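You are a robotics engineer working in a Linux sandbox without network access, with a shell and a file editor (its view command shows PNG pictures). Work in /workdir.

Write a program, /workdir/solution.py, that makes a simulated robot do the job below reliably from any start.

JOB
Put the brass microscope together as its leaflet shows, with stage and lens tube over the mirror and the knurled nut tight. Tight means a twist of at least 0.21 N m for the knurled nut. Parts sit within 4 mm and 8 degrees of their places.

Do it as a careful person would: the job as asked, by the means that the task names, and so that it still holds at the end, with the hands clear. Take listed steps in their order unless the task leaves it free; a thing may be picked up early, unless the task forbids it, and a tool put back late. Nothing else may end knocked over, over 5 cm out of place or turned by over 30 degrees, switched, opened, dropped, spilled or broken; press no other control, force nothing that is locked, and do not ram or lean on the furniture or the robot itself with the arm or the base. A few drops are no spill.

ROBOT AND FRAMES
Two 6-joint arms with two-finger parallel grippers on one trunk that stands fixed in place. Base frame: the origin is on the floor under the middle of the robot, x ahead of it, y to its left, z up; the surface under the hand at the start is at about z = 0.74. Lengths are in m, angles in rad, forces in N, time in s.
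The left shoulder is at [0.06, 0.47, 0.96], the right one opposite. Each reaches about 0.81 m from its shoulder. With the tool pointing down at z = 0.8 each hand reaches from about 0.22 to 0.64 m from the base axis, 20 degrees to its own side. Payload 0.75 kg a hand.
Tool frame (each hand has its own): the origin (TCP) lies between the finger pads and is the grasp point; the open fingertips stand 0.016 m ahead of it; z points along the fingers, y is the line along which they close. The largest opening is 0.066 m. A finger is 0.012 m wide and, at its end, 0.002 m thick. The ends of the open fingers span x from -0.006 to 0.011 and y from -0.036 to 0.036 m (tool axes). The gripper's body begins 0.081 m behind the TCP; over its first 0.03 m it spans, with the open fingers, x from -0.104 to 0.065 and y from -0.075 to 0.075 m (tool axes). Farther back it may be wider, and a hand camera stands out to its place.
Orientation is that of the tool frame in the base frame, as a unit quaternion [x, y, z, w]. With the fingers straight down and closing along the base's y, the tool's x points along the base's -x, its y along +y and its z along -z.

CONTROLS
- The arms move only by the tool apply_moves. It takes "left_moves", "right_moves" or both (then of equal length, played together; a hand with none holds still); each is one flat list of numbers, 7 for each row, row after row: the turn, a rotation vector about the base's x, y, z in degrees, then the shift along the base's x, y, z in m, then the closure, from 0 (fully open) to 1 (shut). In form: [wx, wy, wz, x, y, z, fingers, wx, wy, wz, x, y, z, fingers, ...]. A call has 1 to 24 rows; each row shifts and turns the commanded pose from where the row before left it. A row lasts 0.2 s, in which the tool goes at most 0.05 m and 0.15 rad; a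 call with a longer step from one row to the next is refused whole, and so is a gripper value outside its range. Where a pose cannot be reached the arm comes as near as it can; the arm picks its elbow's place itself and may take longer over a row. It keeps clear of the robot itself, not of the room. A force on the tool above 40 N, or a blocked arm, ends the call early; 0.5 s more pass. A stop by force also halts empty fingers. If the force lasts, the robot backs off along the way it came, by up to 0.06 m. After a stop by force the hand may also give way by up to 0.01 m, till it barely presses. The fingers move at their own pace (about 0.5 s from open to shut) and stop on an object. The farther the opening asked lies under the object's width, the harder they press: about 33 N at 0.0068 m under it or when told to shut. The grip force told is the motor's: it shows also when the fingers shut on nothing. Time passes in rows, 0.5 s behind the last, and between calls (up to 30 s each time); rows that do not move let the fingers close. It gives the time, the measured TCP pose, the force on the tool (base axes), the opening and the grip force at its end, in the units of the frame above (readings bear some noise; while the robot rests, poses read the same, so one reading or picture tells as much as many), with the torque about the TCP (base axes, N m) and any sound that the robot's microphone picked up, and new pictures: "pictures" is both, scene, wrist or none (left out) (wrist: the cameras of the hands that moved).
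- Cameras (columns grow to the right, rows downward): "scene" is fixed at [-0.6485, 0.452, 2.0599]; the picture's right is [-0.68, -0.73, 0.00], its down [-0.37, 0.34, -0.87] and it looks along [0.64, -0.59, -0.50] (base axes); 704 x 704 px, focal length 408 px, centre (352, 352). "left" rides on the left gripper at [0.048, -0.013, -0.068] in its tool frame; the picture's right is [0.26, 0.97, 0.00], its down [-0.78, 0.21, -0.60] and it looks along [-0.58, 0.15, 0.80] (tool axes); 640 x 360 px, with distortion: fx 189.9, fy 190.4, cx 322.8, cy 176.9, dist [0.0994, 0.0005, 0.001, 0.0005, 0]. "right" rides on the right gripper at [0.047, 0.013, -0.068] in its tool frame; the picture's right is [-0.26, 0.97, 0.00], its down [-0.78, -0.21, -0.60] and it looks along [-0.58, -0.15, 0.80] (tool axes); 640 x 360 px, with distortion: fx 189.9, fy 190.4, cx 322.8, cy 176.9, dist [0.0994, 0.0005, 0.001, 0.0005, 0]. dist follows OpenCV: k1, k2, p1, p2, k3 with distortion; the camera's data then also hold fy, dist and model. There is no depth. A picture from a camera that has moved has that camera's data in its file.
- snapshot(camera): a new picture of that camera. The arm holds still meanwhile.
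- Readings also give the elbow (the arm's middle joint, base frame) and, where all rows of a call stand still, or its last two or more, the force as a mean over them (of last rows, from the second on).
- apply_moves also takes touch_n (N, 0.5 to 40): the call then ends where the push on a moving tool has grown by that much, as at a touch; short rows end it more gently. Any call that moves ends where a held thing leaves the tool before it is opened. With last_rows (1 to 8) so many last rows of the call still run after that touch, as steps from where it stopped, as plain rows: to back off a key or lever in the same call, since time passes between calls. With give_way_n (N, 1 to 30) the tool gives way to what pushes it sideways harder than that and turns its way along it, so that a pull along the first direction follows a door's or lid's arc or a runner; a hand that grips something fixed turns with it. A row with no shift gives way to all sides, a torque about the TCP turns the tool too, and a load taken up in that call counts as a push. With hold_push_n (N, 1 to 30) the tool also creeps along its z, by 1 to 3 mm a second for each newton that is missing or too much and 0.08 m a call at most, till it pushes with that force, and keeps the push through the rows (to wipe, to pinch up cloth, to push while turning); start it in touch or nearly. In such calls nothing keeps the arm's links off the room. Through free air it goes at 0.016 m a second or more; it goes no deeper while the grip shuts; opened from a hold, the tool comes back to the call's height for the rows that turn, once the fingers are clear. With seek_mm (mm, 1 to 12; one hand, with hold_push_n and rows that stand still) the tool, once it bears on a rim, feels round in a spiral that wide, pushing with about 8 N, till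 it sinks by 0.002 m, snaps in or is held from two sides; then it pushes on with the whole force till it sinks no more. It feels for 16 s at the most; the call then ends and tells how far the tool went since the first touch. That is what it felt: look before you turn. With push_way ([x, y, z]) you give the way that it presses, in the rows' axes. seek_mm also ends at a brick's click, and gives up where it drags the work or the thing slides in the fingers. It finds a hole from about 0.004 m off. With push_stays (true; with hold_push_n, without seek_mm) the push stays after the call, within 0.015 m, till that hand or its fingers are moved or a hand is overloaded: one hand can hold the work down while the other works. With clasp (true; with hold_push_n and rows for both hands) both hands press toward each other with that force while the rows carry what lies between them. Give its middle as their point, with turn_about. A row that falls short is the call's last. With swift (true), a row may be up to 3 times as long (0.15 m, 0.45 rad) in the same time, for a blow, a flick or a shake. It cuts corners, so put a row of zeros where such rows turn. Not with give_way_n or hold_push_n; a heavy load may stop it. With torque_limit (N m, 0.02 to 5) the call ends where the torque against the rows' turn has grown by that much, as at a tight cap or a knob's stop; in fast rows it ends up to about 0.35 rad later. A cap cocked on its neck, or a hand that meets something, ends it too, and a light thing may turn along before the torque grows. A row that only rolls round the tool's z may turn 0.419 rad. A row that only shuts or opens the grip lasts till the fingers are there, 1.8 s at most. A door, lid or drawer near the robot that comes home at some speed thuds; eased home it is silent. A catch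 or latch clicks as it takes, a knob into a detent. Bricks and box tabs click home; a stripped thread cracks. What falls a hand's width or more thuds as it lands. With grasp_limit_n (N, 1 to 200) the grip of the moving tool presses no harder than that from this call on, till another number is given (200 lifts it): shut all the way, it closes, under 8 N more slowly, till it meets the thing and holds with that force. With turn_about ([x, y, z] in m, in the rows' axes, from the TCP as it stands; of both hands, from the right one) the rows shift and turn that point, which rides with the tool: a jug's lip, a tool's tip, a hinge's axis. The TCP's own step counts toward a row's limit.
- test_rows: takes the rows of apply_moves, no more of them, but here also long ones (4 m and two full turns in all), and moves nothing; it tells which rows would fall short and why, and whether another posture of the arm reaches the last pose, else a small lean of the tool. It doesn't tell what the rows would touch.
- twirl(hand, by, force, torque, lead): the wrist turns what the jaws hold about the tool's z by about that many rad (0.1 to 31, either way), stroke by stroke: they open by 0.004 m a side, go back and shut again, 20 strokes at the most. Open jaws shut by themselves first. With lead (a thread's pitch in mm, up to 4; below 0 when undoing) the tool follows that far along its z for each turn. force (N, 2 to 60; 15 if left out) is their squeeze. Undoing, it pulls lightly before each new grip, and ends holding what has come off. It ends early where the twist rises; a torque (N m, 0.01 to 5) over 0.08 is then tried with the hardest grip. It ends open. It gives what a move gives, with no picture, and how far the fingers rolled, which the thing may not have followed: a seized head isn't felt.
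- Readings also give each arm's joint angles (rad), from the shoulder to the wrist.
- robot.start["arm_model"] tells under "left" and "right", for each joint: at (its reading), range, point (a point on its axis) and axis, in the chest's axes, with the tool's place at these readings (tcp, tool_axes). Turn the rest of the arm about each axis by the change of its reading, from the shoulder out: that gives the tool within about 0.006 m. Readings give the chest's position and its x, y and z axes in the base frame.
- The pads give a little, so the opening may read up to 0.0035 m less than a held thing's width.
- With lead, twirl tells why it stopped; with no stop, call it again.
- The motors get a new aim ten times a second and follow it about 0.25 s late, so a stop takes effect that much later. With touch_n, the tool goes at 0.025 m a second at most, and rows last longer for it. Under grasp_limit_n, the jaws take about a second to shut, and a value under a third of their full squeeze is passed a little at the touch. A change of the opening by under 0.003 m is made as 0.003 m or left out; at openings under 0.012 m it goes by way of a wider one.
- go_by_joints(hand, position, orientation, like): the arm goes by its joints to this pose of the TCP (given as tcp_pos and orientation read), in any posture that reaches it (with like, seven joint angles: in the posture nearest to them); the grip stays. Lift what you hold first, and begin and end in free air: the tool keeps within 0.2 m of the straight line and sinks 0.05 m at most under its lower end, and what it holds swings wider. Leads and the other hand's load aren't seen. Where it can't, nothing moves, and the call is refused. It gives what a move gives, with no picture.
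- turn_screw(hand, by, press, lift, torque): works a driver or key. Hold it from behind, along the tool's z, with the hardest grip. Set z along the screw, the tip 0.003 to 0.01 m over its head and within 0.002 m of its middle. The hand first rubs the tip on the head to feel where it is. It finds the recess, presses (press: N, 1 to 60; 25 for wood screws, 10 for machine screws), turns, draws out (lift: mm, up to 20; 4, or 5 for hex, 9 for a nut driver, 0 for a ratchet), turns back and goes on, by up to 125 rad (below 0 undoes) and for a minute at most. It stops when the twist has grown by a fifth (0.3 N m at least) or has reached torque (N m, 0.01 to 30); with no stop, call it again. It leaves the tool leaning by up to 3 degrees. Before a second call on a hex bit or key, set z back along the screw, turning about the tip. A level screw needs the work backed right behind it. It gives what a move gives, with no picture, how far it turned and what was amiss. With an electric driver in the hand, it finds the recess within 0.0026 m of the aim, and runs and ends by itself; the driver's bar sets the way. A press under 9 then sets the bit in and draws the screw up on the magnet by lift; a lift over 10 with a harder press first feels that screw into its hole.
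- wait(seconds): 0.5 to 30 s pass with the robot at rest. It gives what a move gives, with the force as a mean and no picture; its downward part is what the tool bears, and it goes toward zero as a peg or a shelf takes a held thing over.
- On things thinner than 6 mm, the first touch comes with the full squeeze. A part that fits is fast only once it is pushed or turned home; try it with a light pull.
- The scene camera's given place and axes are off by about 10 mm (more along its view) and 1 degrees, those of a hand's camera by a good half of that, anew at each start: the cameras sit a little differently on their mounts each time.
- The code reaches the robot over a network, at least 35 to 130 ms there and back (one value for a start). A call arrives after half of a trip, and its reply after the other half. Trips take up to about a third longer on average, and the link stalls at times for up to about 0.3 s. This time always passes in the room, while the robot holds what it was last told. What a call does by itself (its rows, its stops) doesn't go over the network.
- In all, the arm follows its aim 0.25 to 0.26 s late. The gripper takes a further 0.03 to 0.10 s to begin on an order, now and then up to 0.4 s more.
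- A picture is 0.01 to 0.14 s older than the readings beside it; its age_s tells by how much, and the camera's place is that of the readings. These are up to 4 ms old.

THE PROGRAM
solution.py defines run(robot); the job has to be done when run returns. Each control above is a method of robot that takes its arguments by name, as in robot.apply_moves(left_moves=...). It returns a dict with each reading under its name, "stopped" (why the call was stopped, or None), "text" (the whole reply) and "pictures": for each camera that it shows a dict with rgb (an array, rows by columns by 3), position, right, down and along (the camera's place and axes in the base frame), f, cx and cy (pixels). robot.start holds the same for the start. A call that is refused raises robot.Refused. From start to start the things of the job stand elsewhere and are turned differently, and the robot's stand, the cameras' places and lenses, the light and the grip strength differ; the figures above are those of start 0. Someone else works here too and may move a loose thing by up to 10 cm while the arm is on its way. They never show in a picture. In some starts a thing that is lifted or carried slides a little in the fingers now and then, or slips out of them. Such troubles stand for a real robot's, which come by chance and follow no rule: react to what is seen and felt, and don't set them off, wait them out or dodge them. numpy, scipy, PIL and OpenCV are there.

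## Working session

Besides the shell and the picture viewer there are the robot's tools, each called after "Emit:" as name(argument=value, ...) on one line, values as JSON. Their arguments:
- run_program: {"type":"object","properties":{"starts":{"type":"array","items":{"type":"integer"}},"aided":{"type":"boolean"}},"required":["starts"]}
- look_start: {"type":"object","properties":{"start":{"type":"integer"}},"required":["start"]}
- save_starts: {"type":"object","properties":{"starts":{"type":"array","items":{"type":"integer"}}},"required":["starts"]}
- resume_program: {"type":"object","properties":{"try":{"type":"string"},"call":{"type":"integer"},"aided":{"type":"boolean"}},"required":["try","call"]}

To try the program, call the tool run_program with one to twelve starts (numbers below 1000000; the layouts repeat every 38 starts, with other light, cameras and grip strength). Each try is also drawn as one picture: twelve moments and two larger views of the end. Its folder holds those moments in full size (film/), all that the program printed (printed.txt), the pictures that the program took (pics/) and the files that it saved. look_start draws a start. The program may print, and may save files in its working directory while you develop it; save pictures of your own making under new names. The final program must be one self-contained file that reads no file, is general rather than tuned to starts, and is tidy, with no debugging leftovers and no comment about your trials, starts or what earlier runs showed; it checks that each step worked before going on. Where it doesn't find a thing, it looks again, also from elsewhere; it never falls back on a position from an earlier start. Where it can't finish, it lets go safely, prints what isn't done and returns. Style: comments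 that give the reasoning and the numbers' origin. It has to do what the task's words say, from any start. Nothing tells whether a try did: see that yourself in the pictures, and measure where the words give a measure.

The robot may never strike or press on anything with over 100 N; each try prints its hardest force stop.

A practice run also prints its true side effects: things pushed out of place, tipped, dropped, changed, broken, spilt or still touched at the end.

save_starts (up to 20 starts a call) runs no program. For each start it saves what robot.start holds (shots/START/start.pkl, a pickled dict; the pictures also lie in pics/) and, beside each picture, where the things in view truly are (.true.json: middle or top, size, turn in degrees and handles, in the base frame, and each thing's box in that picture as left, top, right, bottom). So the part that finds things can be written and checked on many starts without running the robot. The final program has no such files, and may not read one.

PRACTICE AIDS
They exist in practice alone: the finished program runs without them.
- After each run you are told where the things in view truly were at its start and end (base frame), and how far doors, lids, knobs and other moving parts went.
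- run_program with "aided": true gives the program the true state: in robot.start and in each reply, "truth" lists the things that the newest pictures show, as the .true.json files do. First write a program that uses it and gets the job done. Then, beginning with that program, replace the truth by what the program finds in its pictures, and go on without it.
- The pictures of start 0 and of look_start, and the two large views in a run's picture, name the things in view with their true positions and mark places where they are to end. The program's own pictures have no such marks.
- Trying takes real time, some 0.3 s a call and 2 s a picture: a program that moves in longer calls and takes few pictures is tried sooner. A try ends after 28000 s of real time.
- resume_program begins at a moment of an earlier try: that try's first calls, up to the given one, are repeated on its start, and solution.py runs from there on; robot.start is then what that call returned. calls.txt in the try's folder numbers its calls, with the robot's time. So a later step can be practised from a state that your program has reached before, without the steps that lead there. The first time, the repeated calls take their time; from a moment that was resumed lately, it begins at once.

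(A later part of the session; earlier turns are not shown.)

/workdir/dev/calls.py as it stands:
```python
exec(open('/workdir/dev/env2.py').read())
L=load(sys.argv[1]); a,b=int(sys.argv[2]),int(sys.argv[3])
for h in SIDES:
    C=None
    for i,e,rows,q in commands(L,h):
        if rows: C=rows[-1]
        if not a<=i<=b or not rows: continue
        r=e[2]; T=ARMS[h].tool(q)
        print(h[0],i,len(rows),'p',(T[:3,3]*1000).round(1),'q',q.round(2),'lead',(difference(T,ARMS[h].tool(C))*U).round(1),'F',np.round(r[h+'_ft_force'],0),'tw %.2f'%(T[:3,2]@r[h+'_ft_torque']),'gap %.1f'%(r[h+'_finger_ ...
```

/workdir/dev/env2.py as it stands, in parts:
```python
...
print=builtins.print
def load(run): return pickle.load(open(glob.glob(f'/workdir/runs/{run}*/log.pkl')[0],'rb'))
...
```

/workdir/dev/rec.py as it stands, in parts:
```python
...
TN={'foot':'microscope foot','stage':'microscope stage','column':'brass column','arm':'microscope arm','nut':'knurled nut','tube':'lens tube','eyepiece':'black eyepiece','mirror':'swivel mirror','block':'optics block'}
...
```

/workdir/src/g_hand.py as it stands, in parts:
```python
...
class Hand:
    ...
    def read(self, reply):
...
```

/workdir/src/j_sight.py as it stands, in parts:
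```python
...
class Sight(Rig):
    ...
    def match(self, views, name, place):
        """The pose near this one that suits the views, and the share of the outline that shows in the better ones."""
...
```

```bash
cd /workdir && export OMP_NUM_THREADS=1 OPENBLAS_NUM_THREADS=1; sed -n '/^MOVE 821/,/^INSPECT/p' runs/026_start12/dbg.txt | cut -c1-150 | awk 'NR<14||NR%3==0||NR>42'; python3 dev/calls.py 026_start12 828 850 | cut -c1-150; python3 dev/calls.py 026_start12 888 898 | cut -c1-150; python3 - <<'E'
exec(open('/workdir/dev/env2.py').read())
L=load('026_start12')
for i in range(818,910):
    t={t['name']:t for t in L[i][2].get('truth',[])}
    if L[i][2].get('pictures'): print(i,[(n,t[TN[n]]['yaw'],t[TN[n]]['tilt'],t[TN[n]]['centre']) for n in ('eyepiece','tube') if TN[n] in t])
E
```

```text
MOVE 821 left eyepiece seat lean 0 [ -0.03   0.02  10.7   21.87  97.47 173.8 ]
   at entry 853 [-0.37 -0.28 23.69]
      854 0 [ 2.04 -2.69 19.27] [0. 0. 0.] [ 0.59 -0.26  0.13 -3.93  2.19 -3.36]
      855 0 [ 2.03 -2.6  19.24] [0. 0. 0.] [ 1.17  0.66  0.07 -5.17  3.32 -7.76]
      856 1 [-0.3   0.63 18.11] [0. 0. 0.] [ 1.2   0.36  0.15 -4.19  2.13 -7.86]
      857 1 [-0.3   0.63 18.11] [0. 0. 0.] [ 1.36  0.37  0.2  -3.9   1.66 -8.86]
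      859 2 [-0.61  0.82 19.06] [-0.33  0.3   0.  ] [ 1.43  0.34  0.34 -3.66  1.3  -9.56]
      860 3 [-0.82  0.69 18.42] [ 0.06 -0.63  0.  ] [  1.31   0.03   0.6   -2.84   0.39 -10.26]
      861 4 [ 0.01 -0.3  18.28] [0.47 0.62 0.  ] [  1.21   0.18   0.45  -2.8    1.74 -11.66]
      862 5 [ 0.19 -0.37 18.2 ] [-0.89 -0.16  0.  ] [  1.19   0.4    0.47  -3.87   1.45 -11.76]
      863 6 [ 0.11 -0.25 18.2 ] [ 0.85 -0.54  0.  ] [  1.14   0.57   0.47  -2.66   1.31 -11.86]
      864 7 [-0.01 -0.08 18.19] [-0.29  1.06  0.  ] [  1.03   0.64   0.48  -3.34   2.47 -11.86]
      865 8 [-0.23 -0.15 18.06] [-0.55 -1.06  0.  ] [  1.18   0.59   0.21  -3.38   1.14 -11.76]
      867 10 [-0.33 -0.   17.95] [-1.25  0.51  0.  ] [  1.28   0.48   0.02  -3.41   2.2  -11.76]
      871 13 [-0.41  0.58 17.58] [-1.35 -0.78  0.  ] [  1.19   0.03   0.22  -2.8    0.73 -11.76]
      874 1 [-0.08  0.16 15.72] [0. 0. 0.] [ 1.   -0.04  0.5  -2.29  1.35 -8.86]
      878 4 [-0.38  0.31 17.34] [0.47 0.62 0.  ] [  1.13   0.25   0.18  -1.94   2.07 -11.26]
      881 7 [ 0.02 -0.09 15.56] [-0.29  1.06  0.  ] [  0.8    0.17   0.12  -1.7    2.29 -13.76]
      885 2 [ 0.35 -1.17 18.14] [-0.33  0.3   0.  ] [ 1.3  -0.06 -0.16 -1.35  2.45 -9.76]
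      888 5 [-0.35  0.4  17.45] [-0.89 -0.16  0.  ] [  1.     0.2    0.05  -0.67   1.74 -12.76]
      891 8 [-0.52 -0.12 16.54] [-0.55 -1.06  0.  ] [  0.51  -0.28   0.12   0.23   1.43 -15.26]
      894 1 [ 0.42 -0.56 15.6 ] [0. 0. 0.] [ 0.41 -1.15  0.59  0.64  3.33 -9.26]
    cand 4 eyepiece 0.85 [452.15 190.33 916.66] [0.   0.01 1.  ] 174 0
    cand 4 eyepiece 0.62 [458.15 184.38 912.96] [ 0.04 -0.05  1.  ] 10 0.1
INSPECT 927 mir [-0.06 -2.6   3.45  1.79  0.34  1.07]
l 828 2 p [429.1  96.7 783.4] q [ 0.78  0.83  1.21  0.03  1.13 -0.01] lead [ 1.  -0.2  0.1 -3.1 -0.7 -3.3] F [0. 0. 2.] tw 0.04 gap 40.9   
l 829 2 p [428.5  97.4 774.8] q [ 0.78  0.85  1.21  0.03  1.12 -0.01] lead [ 0.7 -0.5  0.3 -1.8 -1.5 -1.5] F [-3.  2.  2.] tw 0.01 gap 40.9   
l 830 1 p [428.2  97.6 774.3] q [ 0.78  0.85  1.2   0.03  1.13 -0.01] lead [ 0.3 -1.   0.4 -0.4 -2.3  0.2] F [-6.  6.  1.] tw 0.02 gap 40.9   
l 831 1 p [430.1  97.4 774.2] q [0.78 0.85 1.2  0.03 1.12 0.  ] lead [ 0.  -0.9  0.3 -0.9 -2.9  1.9] F [-2.  2.  0.] tw 0.05 gap 40.9   
l 832 2 p [430.   97.3 774.2] q [0.78 0.85 1.2  0.03 1.12 0.  ] lead [ 0.1 -0.8  0.3 -0.8 -2.8  1.9] F [-2.  2.  1.] tw 0.02 gap 25.6   
l 833 3 p [430.1  97.3 774.2] q [0.78 0.85 1.2  0.03 1.12 0.  ] lead [ 0.1 -0.8  0.3 -0.9 -2.8  1.9] F [-2.  3.  2.] tw 0.03 gap 25.6   
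l 834 1 p [430.1  97.2 774.2] q [0.78 0.85 1.2  0.03 1.12 0.  ] lead [ 0.1 -0.8  0.3 -0.9 -2.7  1.9] F [-2.  3.  1.] tw 0.04 gap 25.6 P  
l 835 4 p [430.6  96.7 780.2] q [0.78 0.84 1.2  0.03 1.12 0.  ] lead [-0.8 -1.7  0.3  1.8 -5.4 14.8] F [ 3. -3. -3.] tw 0.00 gap 25.6   
l 836 2 p [430.5  96.6 787.1] q [0.78 0.83 1.2  0.03 1.14 0.  ] lead [-0.6 -1.5  0.3  1.3 -4.8 14.1] F [ 2. -4. -3.] tw 0.03 gap 25.6   
l 837 2 p [428.6  98.2 791.7] q [0.78 0.82 1.2  0.03 1.16 0.  ] lead [-0.9 -1.8  0.3  2.7 -6.  15.9] F [ 0. -0. -3.] tw 0.02 gap 25.6   
l 838 3 p [429.6  96.9 803.1] q [0.78 0.8  1.19 0.03 1.18 0.  ] lead [-1.  -1.9  0.3  2.5 -5.2 16.6] F [ 1. -0. -4.] tw 0.01 gap 25.6   
l 839 4 p [429.9  96.6 819.6] q [0.78 0.77 1.18 0.03 1.21 0.  ] lead [-0.8 -1.7  0.2  2.  -4.6 15.8] F [ 2. -2. -3.] tw -0.01 gap 25.6   
l 840 1 p [429.9  96.6 820. ] q [0.78 0.78 1.18 0.03 1.21 0.  ] lead [-0.9 -1.7  0.2  2.  -4.6 15.4] F [ 2. -2. -3.] tw 0.00 gap 25.6 P  
l 841 16 p [452.6 190.  998. ] q [0.61 0.46 1.13 0.03 1.58 0.  ] lead [-0.1 -1.4  0.5 -4.6  4.8  9.1] F [ 7. -5.  2.] tw -0.04 gap 25.6   
l 842 1 p [452.5 190.  998. ] q [0.61 0.46 1.12 0.03 1.58 0.  ] lead [-0.1 -1.4  0.5 -4.5  4.8  9.1] F [ 7. -5.  2.] tw -0.01 gap 25.6 P  
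l 843 5 p [450.  193.1 983.5] q [0.61 0.46 1.18 0.03 1.54 0.  ] lead [ 0.5 -0.6  0.8 -3.1  2.7  2.2] F [ 4. -2.  1.] tw 0.08 gap 25.6   
l 844 2 p [450.2 193.8 980.6] q [0.61 0.46 1.19 0.02 1.53 0.02] lead [ 0.7 -0.9  0.6 -5.   2.8  0.3] F [ 3. -2.  2.] tw 0.07 gap 25.6   
l 845 1 p [450.2 193.8 980.4] q [0.61 0.46 1.19 0.02 1.53 0.02] lead [ 0.7 -0.9  0.6 -5.   2.8  0.5] F [ 2. -2.  0.] tw 0.10 gap 25.6 P  
l 846 2 p [449.2 195.6 969.8] q [0.61 0.46 1.22 0.01 1.5  0.02] lead [ 0.1 -1.2  0.4 -5.7  0.6  5.2] F [ 5. -4.  1.] tw 0.11 gap 25.6   
l 847 4 p [447.8 194.7 980.8] q [0.61 0.43 1.23 0.02 1.5  0.02] lead [-0.2 -1.5  0.4 -5.3  0.3 10. ] F [ 5. -3. -1.] tw 0.04 gap 25.4   
l 848 4 p [447.1 194.  975.7] q [0.61 0.44 1.23 0.02 1.5  0.02] lead [ 0.7 -0.3  0.5 -3.7 -0.2 -1.7] F [-3.  1. -1.] tw -0.00 gap 25.4   
l 849 1 p [446.9 193.8 973.1] q [0.61 0.45 1.23 0.02 1.5  0.02] lead [ 0.5 -0.5  0.4 -2.6 -0.4  0. ] F [-6.  4. -3.] tw -0.00 gap 25.4   
l 850 1 p [447.6 193.3 973.9] q [0.61 0.45 1.22 0.02 1.51 0.02] lead [ 0.4 -0.7  0.3 -2.2 -0.2  0.2] F [-6.  4. -1.] tw 0.01 gap 25.4   
l 888 1 p [453.6 190.9 961.4] q [ 0.63  0.89  0.54 -0.03  2.15  0.01] lead [  0.7   0.    0.1   0.6   1.6 -13.9] F [-11.   7.  11.] tw -0.02 gap 25.4 
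l 889 1 p [453.5 191.  961.1] q [ 0.63  0.9   0.54 -0.03  2.15  0.01] lead [  0.5  -0.1   0.1   0.1   2.6 -14.6] F [ 2. -2. 17.] tw -0.06 gap 25.4   
l 890 1 p [453.5 190.7 960.5] q [ 0.63  0.89  0.55 -0.03  2.15  0.01] lead [  0.5  -0.3   0.1   0.2   1.4 -15.3] F [ 1. -1. 18.] tw -0.06 gap 25.4   
l 891 1 p [453.6 190.4 959.2] q [ 0.63  0.89  0.55 -0.03  2.14  0.01] lead [  0.5  -0.4   0.2   1.6   2.9 -15.6] F [-1. -0. 18.] tw -0.12 gap 25.4   
l 892 2 p [453.8 190.5 959.2] q [ 0.63  0.9   0.54 -0.03  2.15  0.  ] lead [ 0.3 -0.8  0.5  1.4  2.9 -7.9] F [-10.   6.   9.] tw -0.07 gap 25.4   
l 893 1 p [454.4 190.2 959.6] q [ 0.63  0.9   0.53 -0.02  2.15  0.01] lead [ 0.4 -1.1  0.6  0.6  3.3 -9.3] F [-0. -0. 13.] tw 0.08 gap 25.4   
l 894 1 p [454.4 190.2 959.5] q [ 0.63  0.9   0.53 -0.02  2.15  0.01] lead [ 0.4 -1.1  0.6  0.6  3.3 -9.2] F [ 1. -1. 14.] tw 0.09 gap 25.4 P  
l 895 7 p [455.2 189.6 944.9] q [ 0.63  0.97  0.46 -0.03  2.2   0.  ] lead [ 1.1 -0.1  0.3  1.9  4.6 -4.8] F [-10.   6.   4.] tw 0.01 gap 25.4   
l 896 3 p [465.5 182.7 931.8] q [ 0.63  1.03  0.37 -0.04  2.19 -0.01] lead [ 1.7  0.1  0.6  1.8  6.  -5.2] F [-7.  0.  4.] tw -0.01 gap 21.0   
l 897 2 p [467.6 184.1 925.4] q [ 0.62  1.04  0.38 -0.04  2.17 -0.01] lead [ 1.5  0.1  0.4 -0.3  4.6  1.2] F [ 7. -4.  0.] tw 0.04 gap 34.0   
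l 898 4 p [473.9 181.6 940.3] q [ 0.62  1.05  0.3  -0.04  2.19 -0.01] lead [ 1.1 -0.1  0.1 -0.9  3.4  1.5] F [-4.  2. -1.] tw -0.06 gap 34.0   
820 [('eyepiece', -135.0, 0, [0.428, 0.093, 0.756]), ('tube', 20.0, 0, [0.448, 0.191, 0.879])]
822 [('eyepiece', -135.0, 0, [0.428, 0.093, 0.756]), ('tube', 20.0, 0, [0.448, 0.191, 0.879])]
827 [('eyepiece', -135.0, 0, [0.428, 0.093, 0.756]), ('tube', 20.0, 0, [0.448, 0.191, 0.879])]
834 [('eyepiece', -135.0, 0, [0.429, 0.093, 0.757]), ('tube', 20.0, 0, [0.448, 0.191, 0.879])]
840 [('eyepiece', -135.0, 0, [0.429, 0.093, 0.802]), ('tube', 20.0, 0, [0.448, 0.191, 0.879])]
842 [('eyepiece', -125.0, 0, [0.452, 0.188, 0.98]), ('tube', 20.0, 0, [0.448, 0.191, 0.879])]
845 [('eyepiece', -125.0, 1, [0.45, 0.192, 0.963]), ('tube', 20.0, 0, [0.448, 0.191, 0.879])]
857 [('eyepiece', -134.0, 7, [0.449, 0.191, 0.95]), ('tube', 20.0, 0, [0.448, 0.191, 0.879])]
868 [('eyepiece', -134.0, 13, [0.449, 0.191, 0.95]), ('tube', 20.0, 2, [0.449, 0.191, 0.88])]
874 [('eyepiece', -134.0, 11, [0.45, 0.19, 0.95]), ('tube', 20.0, 2, [0.449, 0.191, 0.88])]
883 [('eyepiece', -135.0, 14, [0.449, 0.191, 0.95]), ('tube', 20.0, 2, [0.449, 0.191, 0.88])]
894 [('eyepiece', -136.0, 11, [0.45, 0.19, 0.95]), ('tube', 19.0, 2, [0.449, 0.191, 0.88])]
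909 [('eyepiece', -133.0, 0, [0.448, 0.19, 0.931]), ('tube', 17.0, 0, [0.448, 0.19, 0.879])]
```

```bash
cd /workdir && cat > dev/ins.py <<'E'
# ins.py PREFIX: how each insertion went
import sys,glob,re,numpy as np
TR={'mirror':13.5,'stage':84.8,'column':66.8,'arm':32.7,'nut':7.5,'tube':56.4,'eyepiece':20.6}
out=[]
for d in sorted(sum([glob.glob(f'/workdir/runs/{p}*') for p in sys.argv[1:]],[])):
    cur=None
    for l in open(d+'/dbg.txt'):
        w=l.split()
        if l.startswith('MOVE'): cur=dict(run=d.split('/')[-1],name=w[3],side=w[2][0],lean=w[6],steps=[],at=w[1]); out.append(cur) if w[4]=='seat' else 0
        m=re.match(r'\s{6}(\d+) (\d+) \[([^\]]*)\]',l)
        if m and cur: cur['steps'].append((int(m[2]),*map(float,m[3].split())))
for c in sorted(out,key=lambda c:c['name']):
    s=np.array(c['steps'])
    if not len(s): continue
    h=s[:,3]-TR[c['name']]; st=s[:,0]>0
    print(c['name'][:3],c['run'][:3]+'_'+c['run'][9:],c['side'],c['lean'],'n',len(s),'stalls',int(s[:,0].max()),'@%.0f'%s[s[:,0].argmax(),3] if st.any() else '', '|',' '.join('%.1f/%.0f'%(np.hypot(*r[1:3]),hh) for r,hh in zip(s[:5],h)))
E
python3 dev/ins.py 025 026
```

```text
arm 025_7 r 0 n 7 stalls 0  | 0.5/-4 0.6/-10 0.5/-16 0.6/-22 0.6/-29
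arm 025_9 l 25 n 11 stalls 4 @5 | 2.3/-2 2.1/-8 1.2/-14 0.3/-16 0.3/-16
arm 026_1 l 5 n 12 stalls 3 @10 | 1.7/-6 1.1/-13 2.5/-15 0.7/-17 0.6/-17
arm 026_10 l 0 n 6 stalls 0  | 0.3/-3 0.9/-11 0.7/-16 0.8/-28 0.8/-31
arm 026_12 l 0 n 26 stalls 8 @5 | 0.2/-3 0.9/-3 2.6/-4 1.6/-6 1.9/-6
arm 026_13 l 20 n 12 stalls 0  | 0.6/-3 0.1/-6 0.2/-8 0.3/-12 1.6/-15
arm 026_14 l 15 n 13 stalls 7 @2 | 0.8/-3 2.2/-11 0.8/-16 0.6/-16 0.6/-16
arm 026_2 l 0 n 8 stalls 2 @6 | 1.3/-3 2.8/-15 1.8/-17 1.9/-17 1.9/-17
arm 026_3 l 15 n 13 stalls 7 @5 | 1.0/-3 1.5/-10 0.2/-16 0.2/-16 0.1/-16
arm 026_4 r 0 n 9 stalls 2 @9 | 3.1/-3 1.1/-12 1.3/-16 0.7/-17 0.9/-17
arm 026_5 r 25 n 11 stalls 4 @9 | 1.8/-6 2.5/-15 2.6/-15 2.5/-15 2.1/-16
arm 026_6 l 5 n 8 stalls 1 @10 | 1.2/-10 1.0/-15 0.6/-17 0.5/-17 0.7/-22
col 025_7 r 0 n 14 stalls 0  | 1.3/-4 0.9/-10 0.5/-15 0.6/-20 0.1/-24
col 025_9 l 5 n 15 stalls 0  | 3.2/-3 1.0/-10 0.2/-14 0.6/-18 0.4/-21
col 026_1 l 25 n 11 stalls 0  | 4.5/-4 1.9/-10 0.3/-20 0.3/-27 0.1/-33
col 026_10 l 15 n 14 stalls 0  | 4.1/-3 1.5/-9 1.9/-17 0.6/-22 0.6/-28
col 026_12 l 20 n 13 stalls 2 @22 | 3.3/-4 0.2/-13 1.3/-16 2.7/-17 0.8/-24
col 026_13 l 20 n 12 stalls 0  | 2.1/-4 1.1/-10 0.7/-16 0.6/-22 0.9/-30
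col 026_14 l 0 n 14 stalls 0  | 2.7/-5 1.6/-13 0.8/-16 1.1/-22 0.1/-27
col 026_2 l 0 n 12 stalls 0  | 4.4/-3 1.0/-10 0.6/-17 0.4/-23 0.4/-29
col 026_3 l 0 n 21 stalls 1 @63 | 6.3/2 6.1/2 2.8/-4 2.6/-9 1.5/-14
col 026_4 r 30 n 12 stalls 0  | 4.2/-4 1.9/-11 1.2/-18 0.9/-24 0.6/-31
col 026_5 r 0 n 15 stalls 1 @46 | 1.5/-6 1.1/-14 0.9/-17 0.9/-17 0.5/-21
col 026_6 l 5 n 12 stalls 0  | 0.4/-2 0.3/-9 0.4/-15 0.5/-22 0.4/-29
eye 025_7 r 5 n 6 stalls 0  | 1.3/-7 0.2/-12 0.4/-15 0.5/-19 0.4/-22
eye 025_9 l 0 n 5 stalls 0  | 0.7/-5 0.4/-11 0.5/-17 0.6/-21 0.3/-22
eye 026_1 r 30 n 9 stalls 0  | 2.3/2 0.6/-1 0.4/-6 0.3/-9 0.1/-11
eye 026_10 l 0 n 5 stalls 0  | 0.2/-7 0.4/-16 0.5/-21 0.9/-22 0.4/-22
eye 026_12 l 0 n 38 stalls 14 @16 | 3.4/-1 3.3/-1 0.7/-2 0.7/-2 1.0/-2
eye 026_13 r 25 n 4 stalls 0  | 1.8/-6 1.0/-16 1.8/-20 2.2/-19
eye 026_14 r 20 n 5 stalls 0  | 1.2/-6 0.7/-11 0.7/-15 0.6/-19 0.5/-19
eye 026_2 r 25 n 11 stalls 1 @16 | 3.5/-1 3.2/-1 1.2/-4 0.8/-7 0.3/-9
eye 026_4 r 0 n 5 stalls 0  | 0.5/-4 0.2/-12 0.1/-17 0.1/-19 0.7/-19
eye 026_5 r 25 n 9 stalls 2 @12 | 5.7/-1 5.1/-1 3.5/-1 3.5/-8 1.7/-14
eye 026_6 l 5 n 9 stalls 2 @20 | 2.2/3 2.5/3 2.3/3 2.0/-1 2.3/-8
mir 025_7 r 15 n 21 stalls 8 @13 | 1.5/2 1.5/2 1.6/2 2.9/1 3.0/1
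mir 025_9 l 15 n 17 stalls 6 @10 | 3.7/1 4.0/1 4.1/1 0.8/0 0.8/0
mir 026_0 l 25 n 14 stalls 6 @12 | 4.8/2 5.0/2 5.0/2 2.0/1 2.0/1
mir 026_1 r 25 n 23 stalls 16 @6 | 1.2/1 2.2/1 1.9/1 3.2/1 3.1/1
mir 026_10 l 50 n 15 stalls 8 @9 | 2.8/1 3.5/1 3.6/1 1.5/1 2.3/1
mir 026_12 l 20 n 8 stalls 2 @7 | 0.8/1 0.6/1 0.8/0 0.3/-6 0.2/-10
mir 026_13 r 15 n 15 stalls 5 @13 | 2.1/1 2.3/1 2.7/1 3.0/1 2.9/1
mir 026_14 r 15 n 19 stalls 14 @7 | 3.3/1 4.3/1 2.1/1 1.9/1 0.5/1
mir 026_2 r 15 n 14 stalls 2 @11 | 3.0/2 2.6/1 1.7/1 1.8/1 1.5/-2
mir 026_3 l 20 n 14 stalls 7 @9 | 3.6/1 4.4/1 4.4/1 2.4/1 1.5/1
mir 026_4 r 15 n 19 stalls 14 @7 | 4.5/1 4.5/1 4.2/1 3.0/1 2.9/1
mir 026_5 r 15 n 17 stalls 6 @12 | 5.6/1 5.7/1 5.5/1 4.2/1 1.3/1
mir 026_6 r 15 n 4 stalls 0  | 1.0/-2 0.6/-8 0.2/-12 0.0/-12
mir 026_8 l 20 n 23 stalls 9 @9 | 3.2/1 3.8/1 3.7/1 3.5/1 3.4/1
nut 025_7 r 0 n 2 stalls 0  | 1.5/-6 1.0/-6
nut 025_9 l 30 n 13 stalls 6 @5 | 2.6/1 2.8/1 2.5/1 2.4/0 1.6/0
nut 026_1 l 10 n 5 stalls 1 @3 | 1.2/0 2.0/-0 0.9/-5 0.2/-6 0.2/-6
nut 026_10 l 25 n 8 stalls 3 @5 | 6.1/-1 6.3/-1 3.5/-1 2.1/-0 1.1/-3
nut 026_12 l 25 n 13 stalls 7 @4 | 1.8/1 2.1/1 2.0/1 2.6/-0 2.6/-0
nut 026_13 l 0 n 12 stalls 7 @5 | 2.3/1 2.2/1 1.7/1 1.9/0 1.8/1
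nut 026_14 r 20 n 2 stalls 0  | 0.4/-6 0.2/-7
nut 026_2 l 5 n 2 stalls 0  | 0.3/-6 0.3/-6
nut 026_4 l 25 n 13 stalls 10 @0 | 2.1/1 2.7/0 2.6/0 2.6/0 2.2/0
nut 026_5 r 5 n 4 stalls 1 @1 | 0.5/-0 0.4/-0 0.5/-7 0.1/-7
nut 026_6 l 0 n 8 stalls 3 @3 | 1.7/0 1.7/0 1.7/0 1.8/0 0.9/-4
sta 025_7 r 0 n 36 stalls 1 @48 | 1.0/-4 1.0/-8 1.1/-11 1.1/-15 0.8/-19
sta 025_9 l 5 n 21 stalls 0  | 0.6/-1 0.5/-5 0.9/-10 2.3/-14 0.7/-18
sta 026_0 l 0 n 18 stalls 2 @2 | 2.5/-10 1.6/-14 1.0/-23 0.5/-27 0.4/-32
sta 026_1 l 5 n 28 stalls 0  | 1.0/-3 0.3/-7 1.0/-12 0.5/-17 0.7/-20
sta 026_10 l 15 n 16 stalls 0  | 2.5/-3 1.3/-8 0.9/-17 0.7/-23 0.5/-29
sta 026_12 l 5 n 31 stalls 2 @1 | 0.9/-4 1.3/-11 0.6/-15 1.0/-19 1.1/-23
sta 026_13 l 5 n 53 stalls 2 @6 | 0.9/-6 1.2/-9 1.3/-12 1.1/-14 0.9/-16
sta 026_14 l 0 n 14 stalls 0  | 1.0/-8 1.1/-17 0.5/-23 0.3/-30 0.3/-35
sta 026_2 l 5 n 21 stalls 0  | 2.0/-2 1.9/-8 1.9/-12 0.6/-16 0.2/-21
sta 026_3 l 5 n 15 stalls 0  | 0.2/-3 2.8/-11 0.5/-19 0.7/-26 0.3/-32
sta 026_4 l 30 n 46 stalls 2 @58 | 0.6/2 0.3/-0 0.4/-1 0.8/-3 0.8/-5
sta 026_5 l 20 n 29 stalls 1 @34 | 3.0/-1 0.7/-11 1.0/-17 0.2/-21 0.1/-24
sta 026_6 l 5 n 26 stalls 4 @60 | 0.6/-2 1.2/-7 1.7/-13 1.9/-17 1.2/-17
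sta 026_8 l 0 n 70 stalls 5 @65 | 0.5/-4 0.4/-6 2.3/-6 1.6/-6 1.4/-9
sta 026_8 l 0 n 18 stalls 0  | 2.5/-8 1.6/-14 0.6/-19 0.3/-23 0.7/-29
tub 025_7 r 0 n 39 stalls 6 @3 | 1.4/-5 1.6/-12 1.6/-15 1.0/-15 1.6/-18
tub 025_9 l 30 n 12 stalls 0  | 3.4/-4 1.9/-10 1.9/-15 1.6/-20 0.3/-26
tub 026_1 l 0 n 13 stalls 0  | 2.6/-10 2.7/-17 1.2/-22 0.9/-25 0.4/-29
tub 026_10 l 5 n 10 stalls 0  | 2.4/-3 0.3/-11 0.6/-18 0.7/-25 0.3/-32
tub 026_12 l 0 n 19 stalls 0  | 3.8/-1 1.1/-5 1.3/-9 1.4/-13 0.8/-16
tub 026_13 r 30 n 8 stalls 0  | 0.9/-7 1.0/-16 0.4/-24 0.5/-32 0.1/-40
tub 026_14 r 30 n 10 stalls 0  | 4.5/-5 0.9/-14 1.1/-21 0.8/-27 0.4/-33
tub 026_2 r 25 n 16 stalls 1 @2 | 2.8/-1 1.2/-7 3.2/-16 1.1/-22 0.7/-28
tub 026_4 r 0 n 14 stalls 1 @13 | 1.2/-3 0.7/-10 0.8/-16 0.8/-21 0.4/-26
tub 026_5 r 10 n 8 stalls 0  | 3.2/-9 1.6/-16 0.3/-24 0.6/-32 0.2/-39
tub 026_6 l 5 n 13 stalls 0  | 1.6/-10 0.2/-21 0.1/-29 0.2/-34 0.3/-38
```

```bash
cd /workdir && export OMP_NUM_THREADS=1 OPENBLAS_NUM_THREADS=1; sed -n '/^MOVE 140/,/^MOVE 302/p' runs/026_start8/dbg.txt | cut -c1-130 | awk 'NR<8||NR%5==0||NR>70&&NR<78';  python3 - <<'E'
exec(open('/workdir/dev/env2.py').read())
L=load('026_start8')
for i in range(140,302):
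    t={t['name']:t for t in L[i][2].get('truth',[])}
    if L[i][2].get('pictures'): print(i,[(n,t[TN[n]]['yaw'],t[TN[n]]['tilt'],t[TN[n]]['centre']) for n in ('stage','foot','mirror') if TN[n] in t])
E
```

```text
MOVE 140 left stage seat lean 0 [ -0.02  -0.04 135.76 207.49   7.59  64.05]
   at entry 166 [ 0.39 -0.34 87.61]
      167 0 [ 0.26 -0.37 80.93] [0. 0. 0.] [-2.28 -0.52  0.14  1.88  1.48  8.09]
      168 0 [-0.44  0.09 78.95] [0. 0. 0.] [-1.9  -0.16  0.17  1.53  1.55  3.39]
      169 0 [ 0.91 -2.09 78.99] [0. 0. 0.] [-2.07 -0.21  0.23  2.55 -0.5   1.29]
      170 1 [ 0.41 -1.59 78.59] [0. 0. 0.] [-2.09 -0.15  0.21  2.72 -1.46  0.79]
      172 2 [-0.87 -1.16 76.13] [-0.33  0.3  33.63] [-2.29 -0.14  0.13  1.95 -2.23  1.59]
      175 3 [-0.44 -0.32 67.31] [ 0.06 -0.63 17.99] [-2.1  -0.01 -0.62 -0.32 -1.72  5.89]
      180 0 [-0.24  0.27 62.14] [0. 0. 0.] [-2.39 -0.15  0.06  0.71 -2.04  2.09]
      185 0 [ 0.   -0.03 55.98] [0. 0. 0.] [-2.07  0.14  0.29  0.57 -1.9   1.59]
      192 2 [-0.1   0.21 53.77] [-0.33  0.3  33.63] [-2.7  -0.44  0.19  1.34 -2.13 -0.51]
      198 3 [ 0.22 -0.16 45.32] [ 0.06 -0.63 17.99] [-1.8   0.09 -0.11  1.46 -0.78 -0.11]
      204 4 [-0.05  0.03 41.35] [  0.47   0.62 -24.01] [-2.13 -0.15 -0.67  1.05 -1.39  0.79]
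      210 2 [ 0.16 -0.21 39.35] [-0.33  0.3  33.63] [-2.15  0.04  0.3   2.04 -1.56 -0.31]
      216 0 [ 0.02 -0.55 36.93] [0. 0. 0.] [-2.44 -0.17 -0.01  2.25 -2.29  1.49]
      222 0 [-0.09 -0.05 32.59] [0. 0. 0.] [-2.13 -0.4  -0.11  1.67 -3.24  1.49]
      229 2 [-0.1   0.02 30.66] [-0.33  0.3  33.63] [-2.52 -0.06  0.29  1.98 -3.78 -0.51]
      234 1 [-0.28  0.04 28.11] [0. 0. 0.] [-2.11 -0.33  0.13  1.64 -3.7   0.49]
      240 1 [ 0.01  0.19 26.44] [0. 0. 0.] [-2.24 -0.02 -0.25  1.7  -3.58  0.39]
      247 3 [-0.05 -0.16 22.68] [ 0.06 -0.63 17.99] [-2.56 -0.28 -0.54  2.18 -3.97  0.59]
      248 0 [ 0.03 -0.04 22.49] [0. 0. 0.] [-2.66 -0.32 -0.99  2.22 -3.95  1.59]
      249 1 [ 0.1  -0.   22.52] [0. 0. 0.] [-2.67 -0.42 -0.66  2.25 -3.95  0.39]
TROUBLE 250 the stage didn't go in
MOVE 258 left stage seat lean 0 [   0.06    0.2    -0.2    -0.6     0.51 -110.49]
   at entry 276 [ 2.38 -1.65 85.41]
      277 0 [-2.11  1.34 76.92] [0. 0. 0.] [-1.87 -0.02 -0.24  0.48  0.62  0.47]
      278 0 [-1.63 -0.14 70.79] [0. 0. 0.] [-1.6   0.46 -0.13 -0.28 -0.02 -2.03]
      281 0 [ 0.51 -0.51 55.55] [0. 0. 0.] [-1.74  0.26  0.14  0.65 -0.99 -2.13]
      286 0 [-0.22  0.03 32.18] [0. 0. 0.] [-1.65  0.66 -0.51  0.71 -0.51 -3.83]
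      291 0 [0.01 0.04 8.2 ] [0. 0. 0.] [-1.58  0.58 -0.07  1.02 -0.88 -3.93]
MOVE 302 left column seat lean 45 [  0.02  -0.11  75.74 216.74 349.57  82.38]
141 [('stage', 135.0, 0, [0.305, 0.162, 0.749]), ('foot', -90.0, 0, [0.441, 0.141, 0.814]), ('mirror', -91.0, 0, [0.423, 0.141, 0.77])]
146 [('stage', 135.0, 0, [0.305, 0.162, 0.749]), ('foot', -90.0, 0, [0.441, 0.141, 0.814]), ('mirror', -91.0, 0, [0.423, 0.141, 0.77])]
151 [('stage', 135.0, 0, [0.304, 0.162, 0.749]), ('foot', -90.0, 0, [0.441, 0.141, 0.814]), ('mirror', -91.0, 0, [0.423, 0.141, 0.77])]
157 [('stage', 135.0, 0, [0.305, 0.162, 0.794]), ('foot', -90.0, 0, [0.441, 0.141, 0.814]), ('mirror', -91.0, 0, [0.423, 0.141, 0.77])]
160 [('stage', -90.0, 2, [0.441, 0.141, 0.92]), ('foot', -90.0, 0, [0.441, 0.141, 0.814]), ('mirror', -91.0, 0, [0.423, 0.141, 0.77])]
163 [('stage', -89.0, 0, [0.444, 0.141, 0.901]), ('foot', -90.0, 0, [0.441, 0.141, 0.814]), ('mirror', -91.0, 0, [0.423, 0.141, 0.77])]
170 [('stage', -89.0, 1, [0.444, 0.143, 0.891]), ('foot', -90.0, 0, [0.441, 0.141, 0.814]), ('mirror', -91.0, 0, [0.423, 0.141, 0.77])]
186 [('stage', -89.0, 1, [0.444, 0.141, 0.868]), ('foot', -90.0, 0, [0.441, 0.141, 0.814]), ('mirror', -91.0, 0, [0.423, 0.141, 0.77])]
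190 [('stage', -89.0, 0, [0.444, 0.141, 0.866]), ('foot', -90.0, 0, [0.441, 0.141, 0.814]), ('mirror', -91.0, 0, [0.423, 0.141, 0.77])]
195 [('stage', -89.0, 1, [0.444, 0.141, 0.859]), ('foot', -90.0, 0, [0.441, 0.141, 0.814]), ('mirror', -91.0, 0, [0.423, 0.141, 0.77])]
200 [('stage', -89.0, 0, [0.444, 0.141, 0.858]), ('foot', -90.0, 0, [0.441, 0.141, 0.814]), ('mirror', -91.0, 0, [0.423, 0.141, 0.77])]
208 [('stage', -90.0, 1, [0.444, 0.141, 0.852]), ('foot', -90.0, 0, [0.441, 0.141, 0.814]), ('mirror', -91.0, 0, [0.423, 0.141, 0.77])]
213 [('stage', -89.0, 0, [0.444, 0.141, 0.85]), ('foot', -90.0, 0, [0.441, 0.141, 0.814]), ('mirror', -91.0, 0, [0.423, 0.141, 0.77])]
217 [('stage', -89.0, 0, [0.444, 0.141, 0.849]), ('foot', -90.0, 0, [0.441, 0.141, 0.814]), ('mirror', -91.0, 0, [0.423, 0.141, 0.77])]
223 [('stage', -90.0, 1, [0.444, 0.141, 0.845]), ('foot', -90.0, 0, [0.441, 0.141, 0.814]), ('mirror', -91.0, 0, [0.423, 0.141, 0.77])]
227 [('stage', -89.0, 1, [0.444, 0.141, 0.844]), ('foot', -90.0, 0, [0.441, 0.141, 0.814]), ('mirror', -91.0, 0, [0.423, 0.141, 0.77])]
234 [('stage', -90.0, 0, [0.444, 0.141, 0.841]), ('foot', -90.0, 0, [0.441, 0.141, 0.814]), ('mirror', -91.0, 0, [0.423, 0.141, 0.77])]
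240 [('stage', -90.0, 0, [0.444, 0.141, 0.839]), ('foot', -90.0, 0, [0.441, 0.141, 0.814]), ('mirror', -91.0, 0, [0.423, 0.141, 0.77])]
244 [('stage', -89.0, 0, [0.444, 0.141, 0.838]), ('foot', -90.0, 0, [0.441, 0.141, 0.814]), ('mirror', -91.0, 0, [0.423, 0.141, 0.77])]
249 [('stage', -89.0, 0, [0.444, 0.141, 0.835]), ('foot', -90.0, 0, [0.441, 0.141, 0.814]), ('mirror', -91.0, 0, [0.423, 0.141, 0.77])]
257 [('stage', -89.0, 1, [0.445, 0.14, 0.923]), ('foot', -90.0, 0, [0.441, 0.141, 0.814]), ('mirror', -91.0, 0, [0.423, 0.141, 0.77])]
259 [('stage', -89.0, 2, [0.446, 0.146, 0.92]), ('foot', -90.0, 0, [0.441, 0.141, 0.814]), ('mirror', -91.0, 0, [0.423, 0.141, 0.77])]
266 [('stage', -89.0, 0, [0.443, 0.141, 0.905]), ('foot', -90.0, 0, [0.441, 0.141, 0.814]), ('mirror', -91.0, 0, [0.423, 0.141, 0.77])]
301 [('stage', -90.0, 2, [0.444, 0.141, 0.812]), ('foot', -90.0, 0, [0.441, 0.141, 0.814]), ('mirror', -91.0, 0, [0.423, 0.141, 0.77])]
```

```bash
cd /workdir && export OMP_NUM_THREADS=1 OPENBLAS_NUM_THREADS=1; sed -n '/^MOVE 233/,/^MOVE 317/p' runs/026_start0/dbg.txt | cut -c1-170 | head -30; python3 dev/calls.py 026_start0 291 313 | cut -c1-170; python3 dev/over.py /tmp/o.png 2 1 0 0 640 360 026_start0:296 026_start0:308
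```

```text
MOVE 233 left column seat lean 0 [  0.06  -0.2   15.47 133.71  19.82  81.85]
TROUBLE 235 the column isn't where it was [column [0.337, 0.182, 0.757] 161 t0]
    cand 4 column 0.81 [333.22 182.18 774.3 ] [ 0.  0. -1.] -179 0
    cand 4 column 0.77 [333.   182.09 740.  ] [0. 0. 1.] -2 0
    cand 4 column 0.77 [333.13 182.25 740.  ] [0. 0. 1.] 0 0
    cand 4 column 0.53 [340.79 191.94 752.37] [-0.99 -0.13  0.  ] 128 0
    cand 4 column 0.50 [341.47 161.75 752.37] [-0.99 -0.13  0.  ] 23 0
    cand 4 column 0.48 [319.66 176.55 752.37] [-0.99 -0.13  0.  ] -70 0
    cand 4 column 0.48 [316.29 196.36 752.37] [-0.99 -0.13  0.  ] -131 0
MOVE 249 left column table lean 41 [  76.62   89.33 -115.68    1.04    8.71  -21.88]
  rests [ -67.21 -116.97    0.14    2.55   -1.62   -0.39] [column [0.349, 0.203, 0.752] -30 t90]
MOVE 291 left column seat lean 50 [ -22.6  -109.78 -106.66  194.12   18.15   69.79]
   STOP 310 apply_moves stopped in row 1 (left hand): the force on the tool passed its limit at 54 N (the readings are from after the stop); the commanded pose is now the
TROUBLE 311 the left hand was stopped: stopped in row 1 (left hand): the force on the tool passed its limit at 54 N (the readings are from after the stop); the commanded 
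MOVE 317 left column seat lean 50 [ -22.63 -109.78 -106.63  194.05   18.12   69.98]
l 291 24 p [307.1 212.5 816.9] q [0.56 0.4  1.98 0.54 1.   0.44] lead [-0.8 -0.   0.8  3.5 -0.6 -1.2] F [ 4. -3. -2.] tw 0.10 gap 40.6   
l 292 11 p [351.2 208.6 810.2] q [0.4  0.44 2.06 0.98 0.87 0.67] lead [-0.8  0.8 -0.3  1.6 -0.5 -8.7] F [0. 1. 1.] tw 0.05 gap 40.6   
l 293 1 p [351.1 208.7 810.1] q [0.4  0.44 2.06 0.98 0.87 0.67] lead [-0.8  0.8 -0.3  1.7 -0.6 -8.6] F [-1.  0.  2.] tw 0.04 gap 40.6 P  
l 294 2 p [349.5 208.8 799.9] q [0.4  0.47 2.06 0.99 0.86 0.65] lead [-1.1  0.3 -0.6  3.6 -0.7 -7. ] F [-2.  2.  1.] tw -0.03 gap 40.6   
l 295 2 p [348.5 208.  790.7] q [0.4  0.5  2.06 1.01 0.86 0.62] lead [-1.1  0.  -0.3  6.3 -0.  -5.1] F [-2.  2.  2.] tw 0.00 gap 40.6   
l 296 2 p [350.3 208.8 784.2] q [0.4  0.52 2.05 1.02 0.85 0.6 ] lead [-1.3 -0.1 -0.3  7.2 -0.3 -5.6] F [-4.  0.  2.] tw -0.05 gap 40.6   
l 297 2 p [352.9 207.8 775.9] q [0.4  0.55 2.03 1.04 0.85 0.57] lead [-1.3 -0.  -0.1  6.2  0.6 -5.6] F [-4.  2.  2.] tw 0.01 gap 40.6   
l 298 2 p [352.6 208.4 767.7] q [0.39 0.58 2.03 1.05 0.84 0.55] lead [-1.2 -0.1 -0.1  6.5  0.5 -6. ] F [-4.  2.  3.] tw -0.03 gap 40.6   
l 299 1 p [352.9 208.3 767.7] q [0.39 0.58 2.03 1.05 0.84 0.55] lead [-1.2 -0.2 -0.1  6.2  0.6 -6. ] F [-4.  2.  4.] tw 0.01 gap 40.6 P  
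l 300 2 p [352.8 208.6 760.9] q [0.39 0.6  2.03 1.07 0.83 0.53] lead [-1.1 -0.1 -0.2  6.1  0.5 -6.7] F [-3.  1.  2.] tw 0.02 gap 40.6   
l 301 2 p [352.6 208.8 754.9] q [0.39 0.62 2.03 1.08 0.83 0.5 ] lead [-0.8 -0.2 -0.1  6.1  0.4 -8.8] F [-5.  4. 10.] tw -0.08 gap 40.6   
l 302 1 p [352.8 208.7 754.9] q [0.39 0.62 2.02 1.08 0.83 0.5 ] lead [ -0.5  -0.3  -0.1   5.8   0.3 -10.5] F [-4.  4. 14.] tw -0.14 gap 41.3   
l 303 1 p [352.9 208.7 754.9] q [0.39 0.62 2.03 1.09 0.83 0.5 ] lead [ -0.1  -0.3  -0.1   5.6   0.3 -12.1] F [-5.  7. 15.] tw -0.23 gap 41.3   
l 304 1 p [353.  208.7 754.8] q [0.39 0.62 2.02 1.08 0.83 0.5 ] lead [  0.2  -0.5  -0.1   5.2   0.2 -13.6] F [-5.  6. 18.] tw -0.21 gap 41.3   
l 305 1 p [353.  208.7 754.7] q [0.39 0.62 2.03 1.09 0.83 0.5 ] lead [  0.4  -0.5  -0.3   4.9   0.1 -15.1] F [-6.  6. 21.] tw -0.34 gap 41.3   
l 306 1 p [353.  208.6 754.7] q [0.39 0.62 2.03 1.09 0.83 0.5 ] lead [  0.6  -0.6  -0.4   4.5   0.2 -16.6] F [-8.  7. 24.] tw -0.35 gap 41.3   
l 307 1 p [353.1 208.6 754.7] q [0.39 0.62 2.02 1.08 0.83 0.52] lead [  0.5  -0.7  -0.5   4.1   0.2 -18.1] F [-9.  8. 25.] tw -0.36 gap 41.3   
l 308 1 p [353.2 208.6 754.7] q [0.39 0.62 2.02 1.08 0.83 0.52] lead [  0.5  -0.9  -0.6   3.6   0.2 -19.6] F [-8. 10. 28.] tw -0.40 gap 41.7   
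l 309 1 p [353.2 208.5 754.7] q [0.39 0.62 2.02 1.08 0.83 0.52] lead [  0.4  -1.   -0.7   3.1   0.3 -20.1] F [-8. 10. 29.] tw -0.42 gap 41.7   
l 310 2 p [351.9 208.6 754.7] q [0.39 0.62 2.02 1.07 0.83 0.51] lead [  0.5  -1.2  -0.3   4.4   0.2 -20.1] F [ 2. -0.  2.] tw -0.00 gap 35.5  stopped in row 1 (left hand)
l 311 2 p [353.3 208.4 755.2] q [0.39 0.62 2.02 1.08 0.83 0.52] lead [ 0.1  0.  -0.3 -1.4  0.2 -0.5] F [ 3. -3.  1.] tw -0.00 gap 43.3   
l 312 4 p [354.7 208.3 763. ] q [0.39 0.59 2.02 1.06 0.84 0.53] lead [-0.6 -0.7  0.1  1.9 -1.7  6.5] F [ 1. -1. -4.] tw -0.03 gap 43.7   
l 313 2 p [355.6 207.8 769.3] q [0.39 0.58 2.02 1.05 0.84 0.55] lead [-0.5 -0.1  0.2 -0.1 -1.1  5.4] F [ 3. -2. -4.] tw 0.01 gap 43.7   
```

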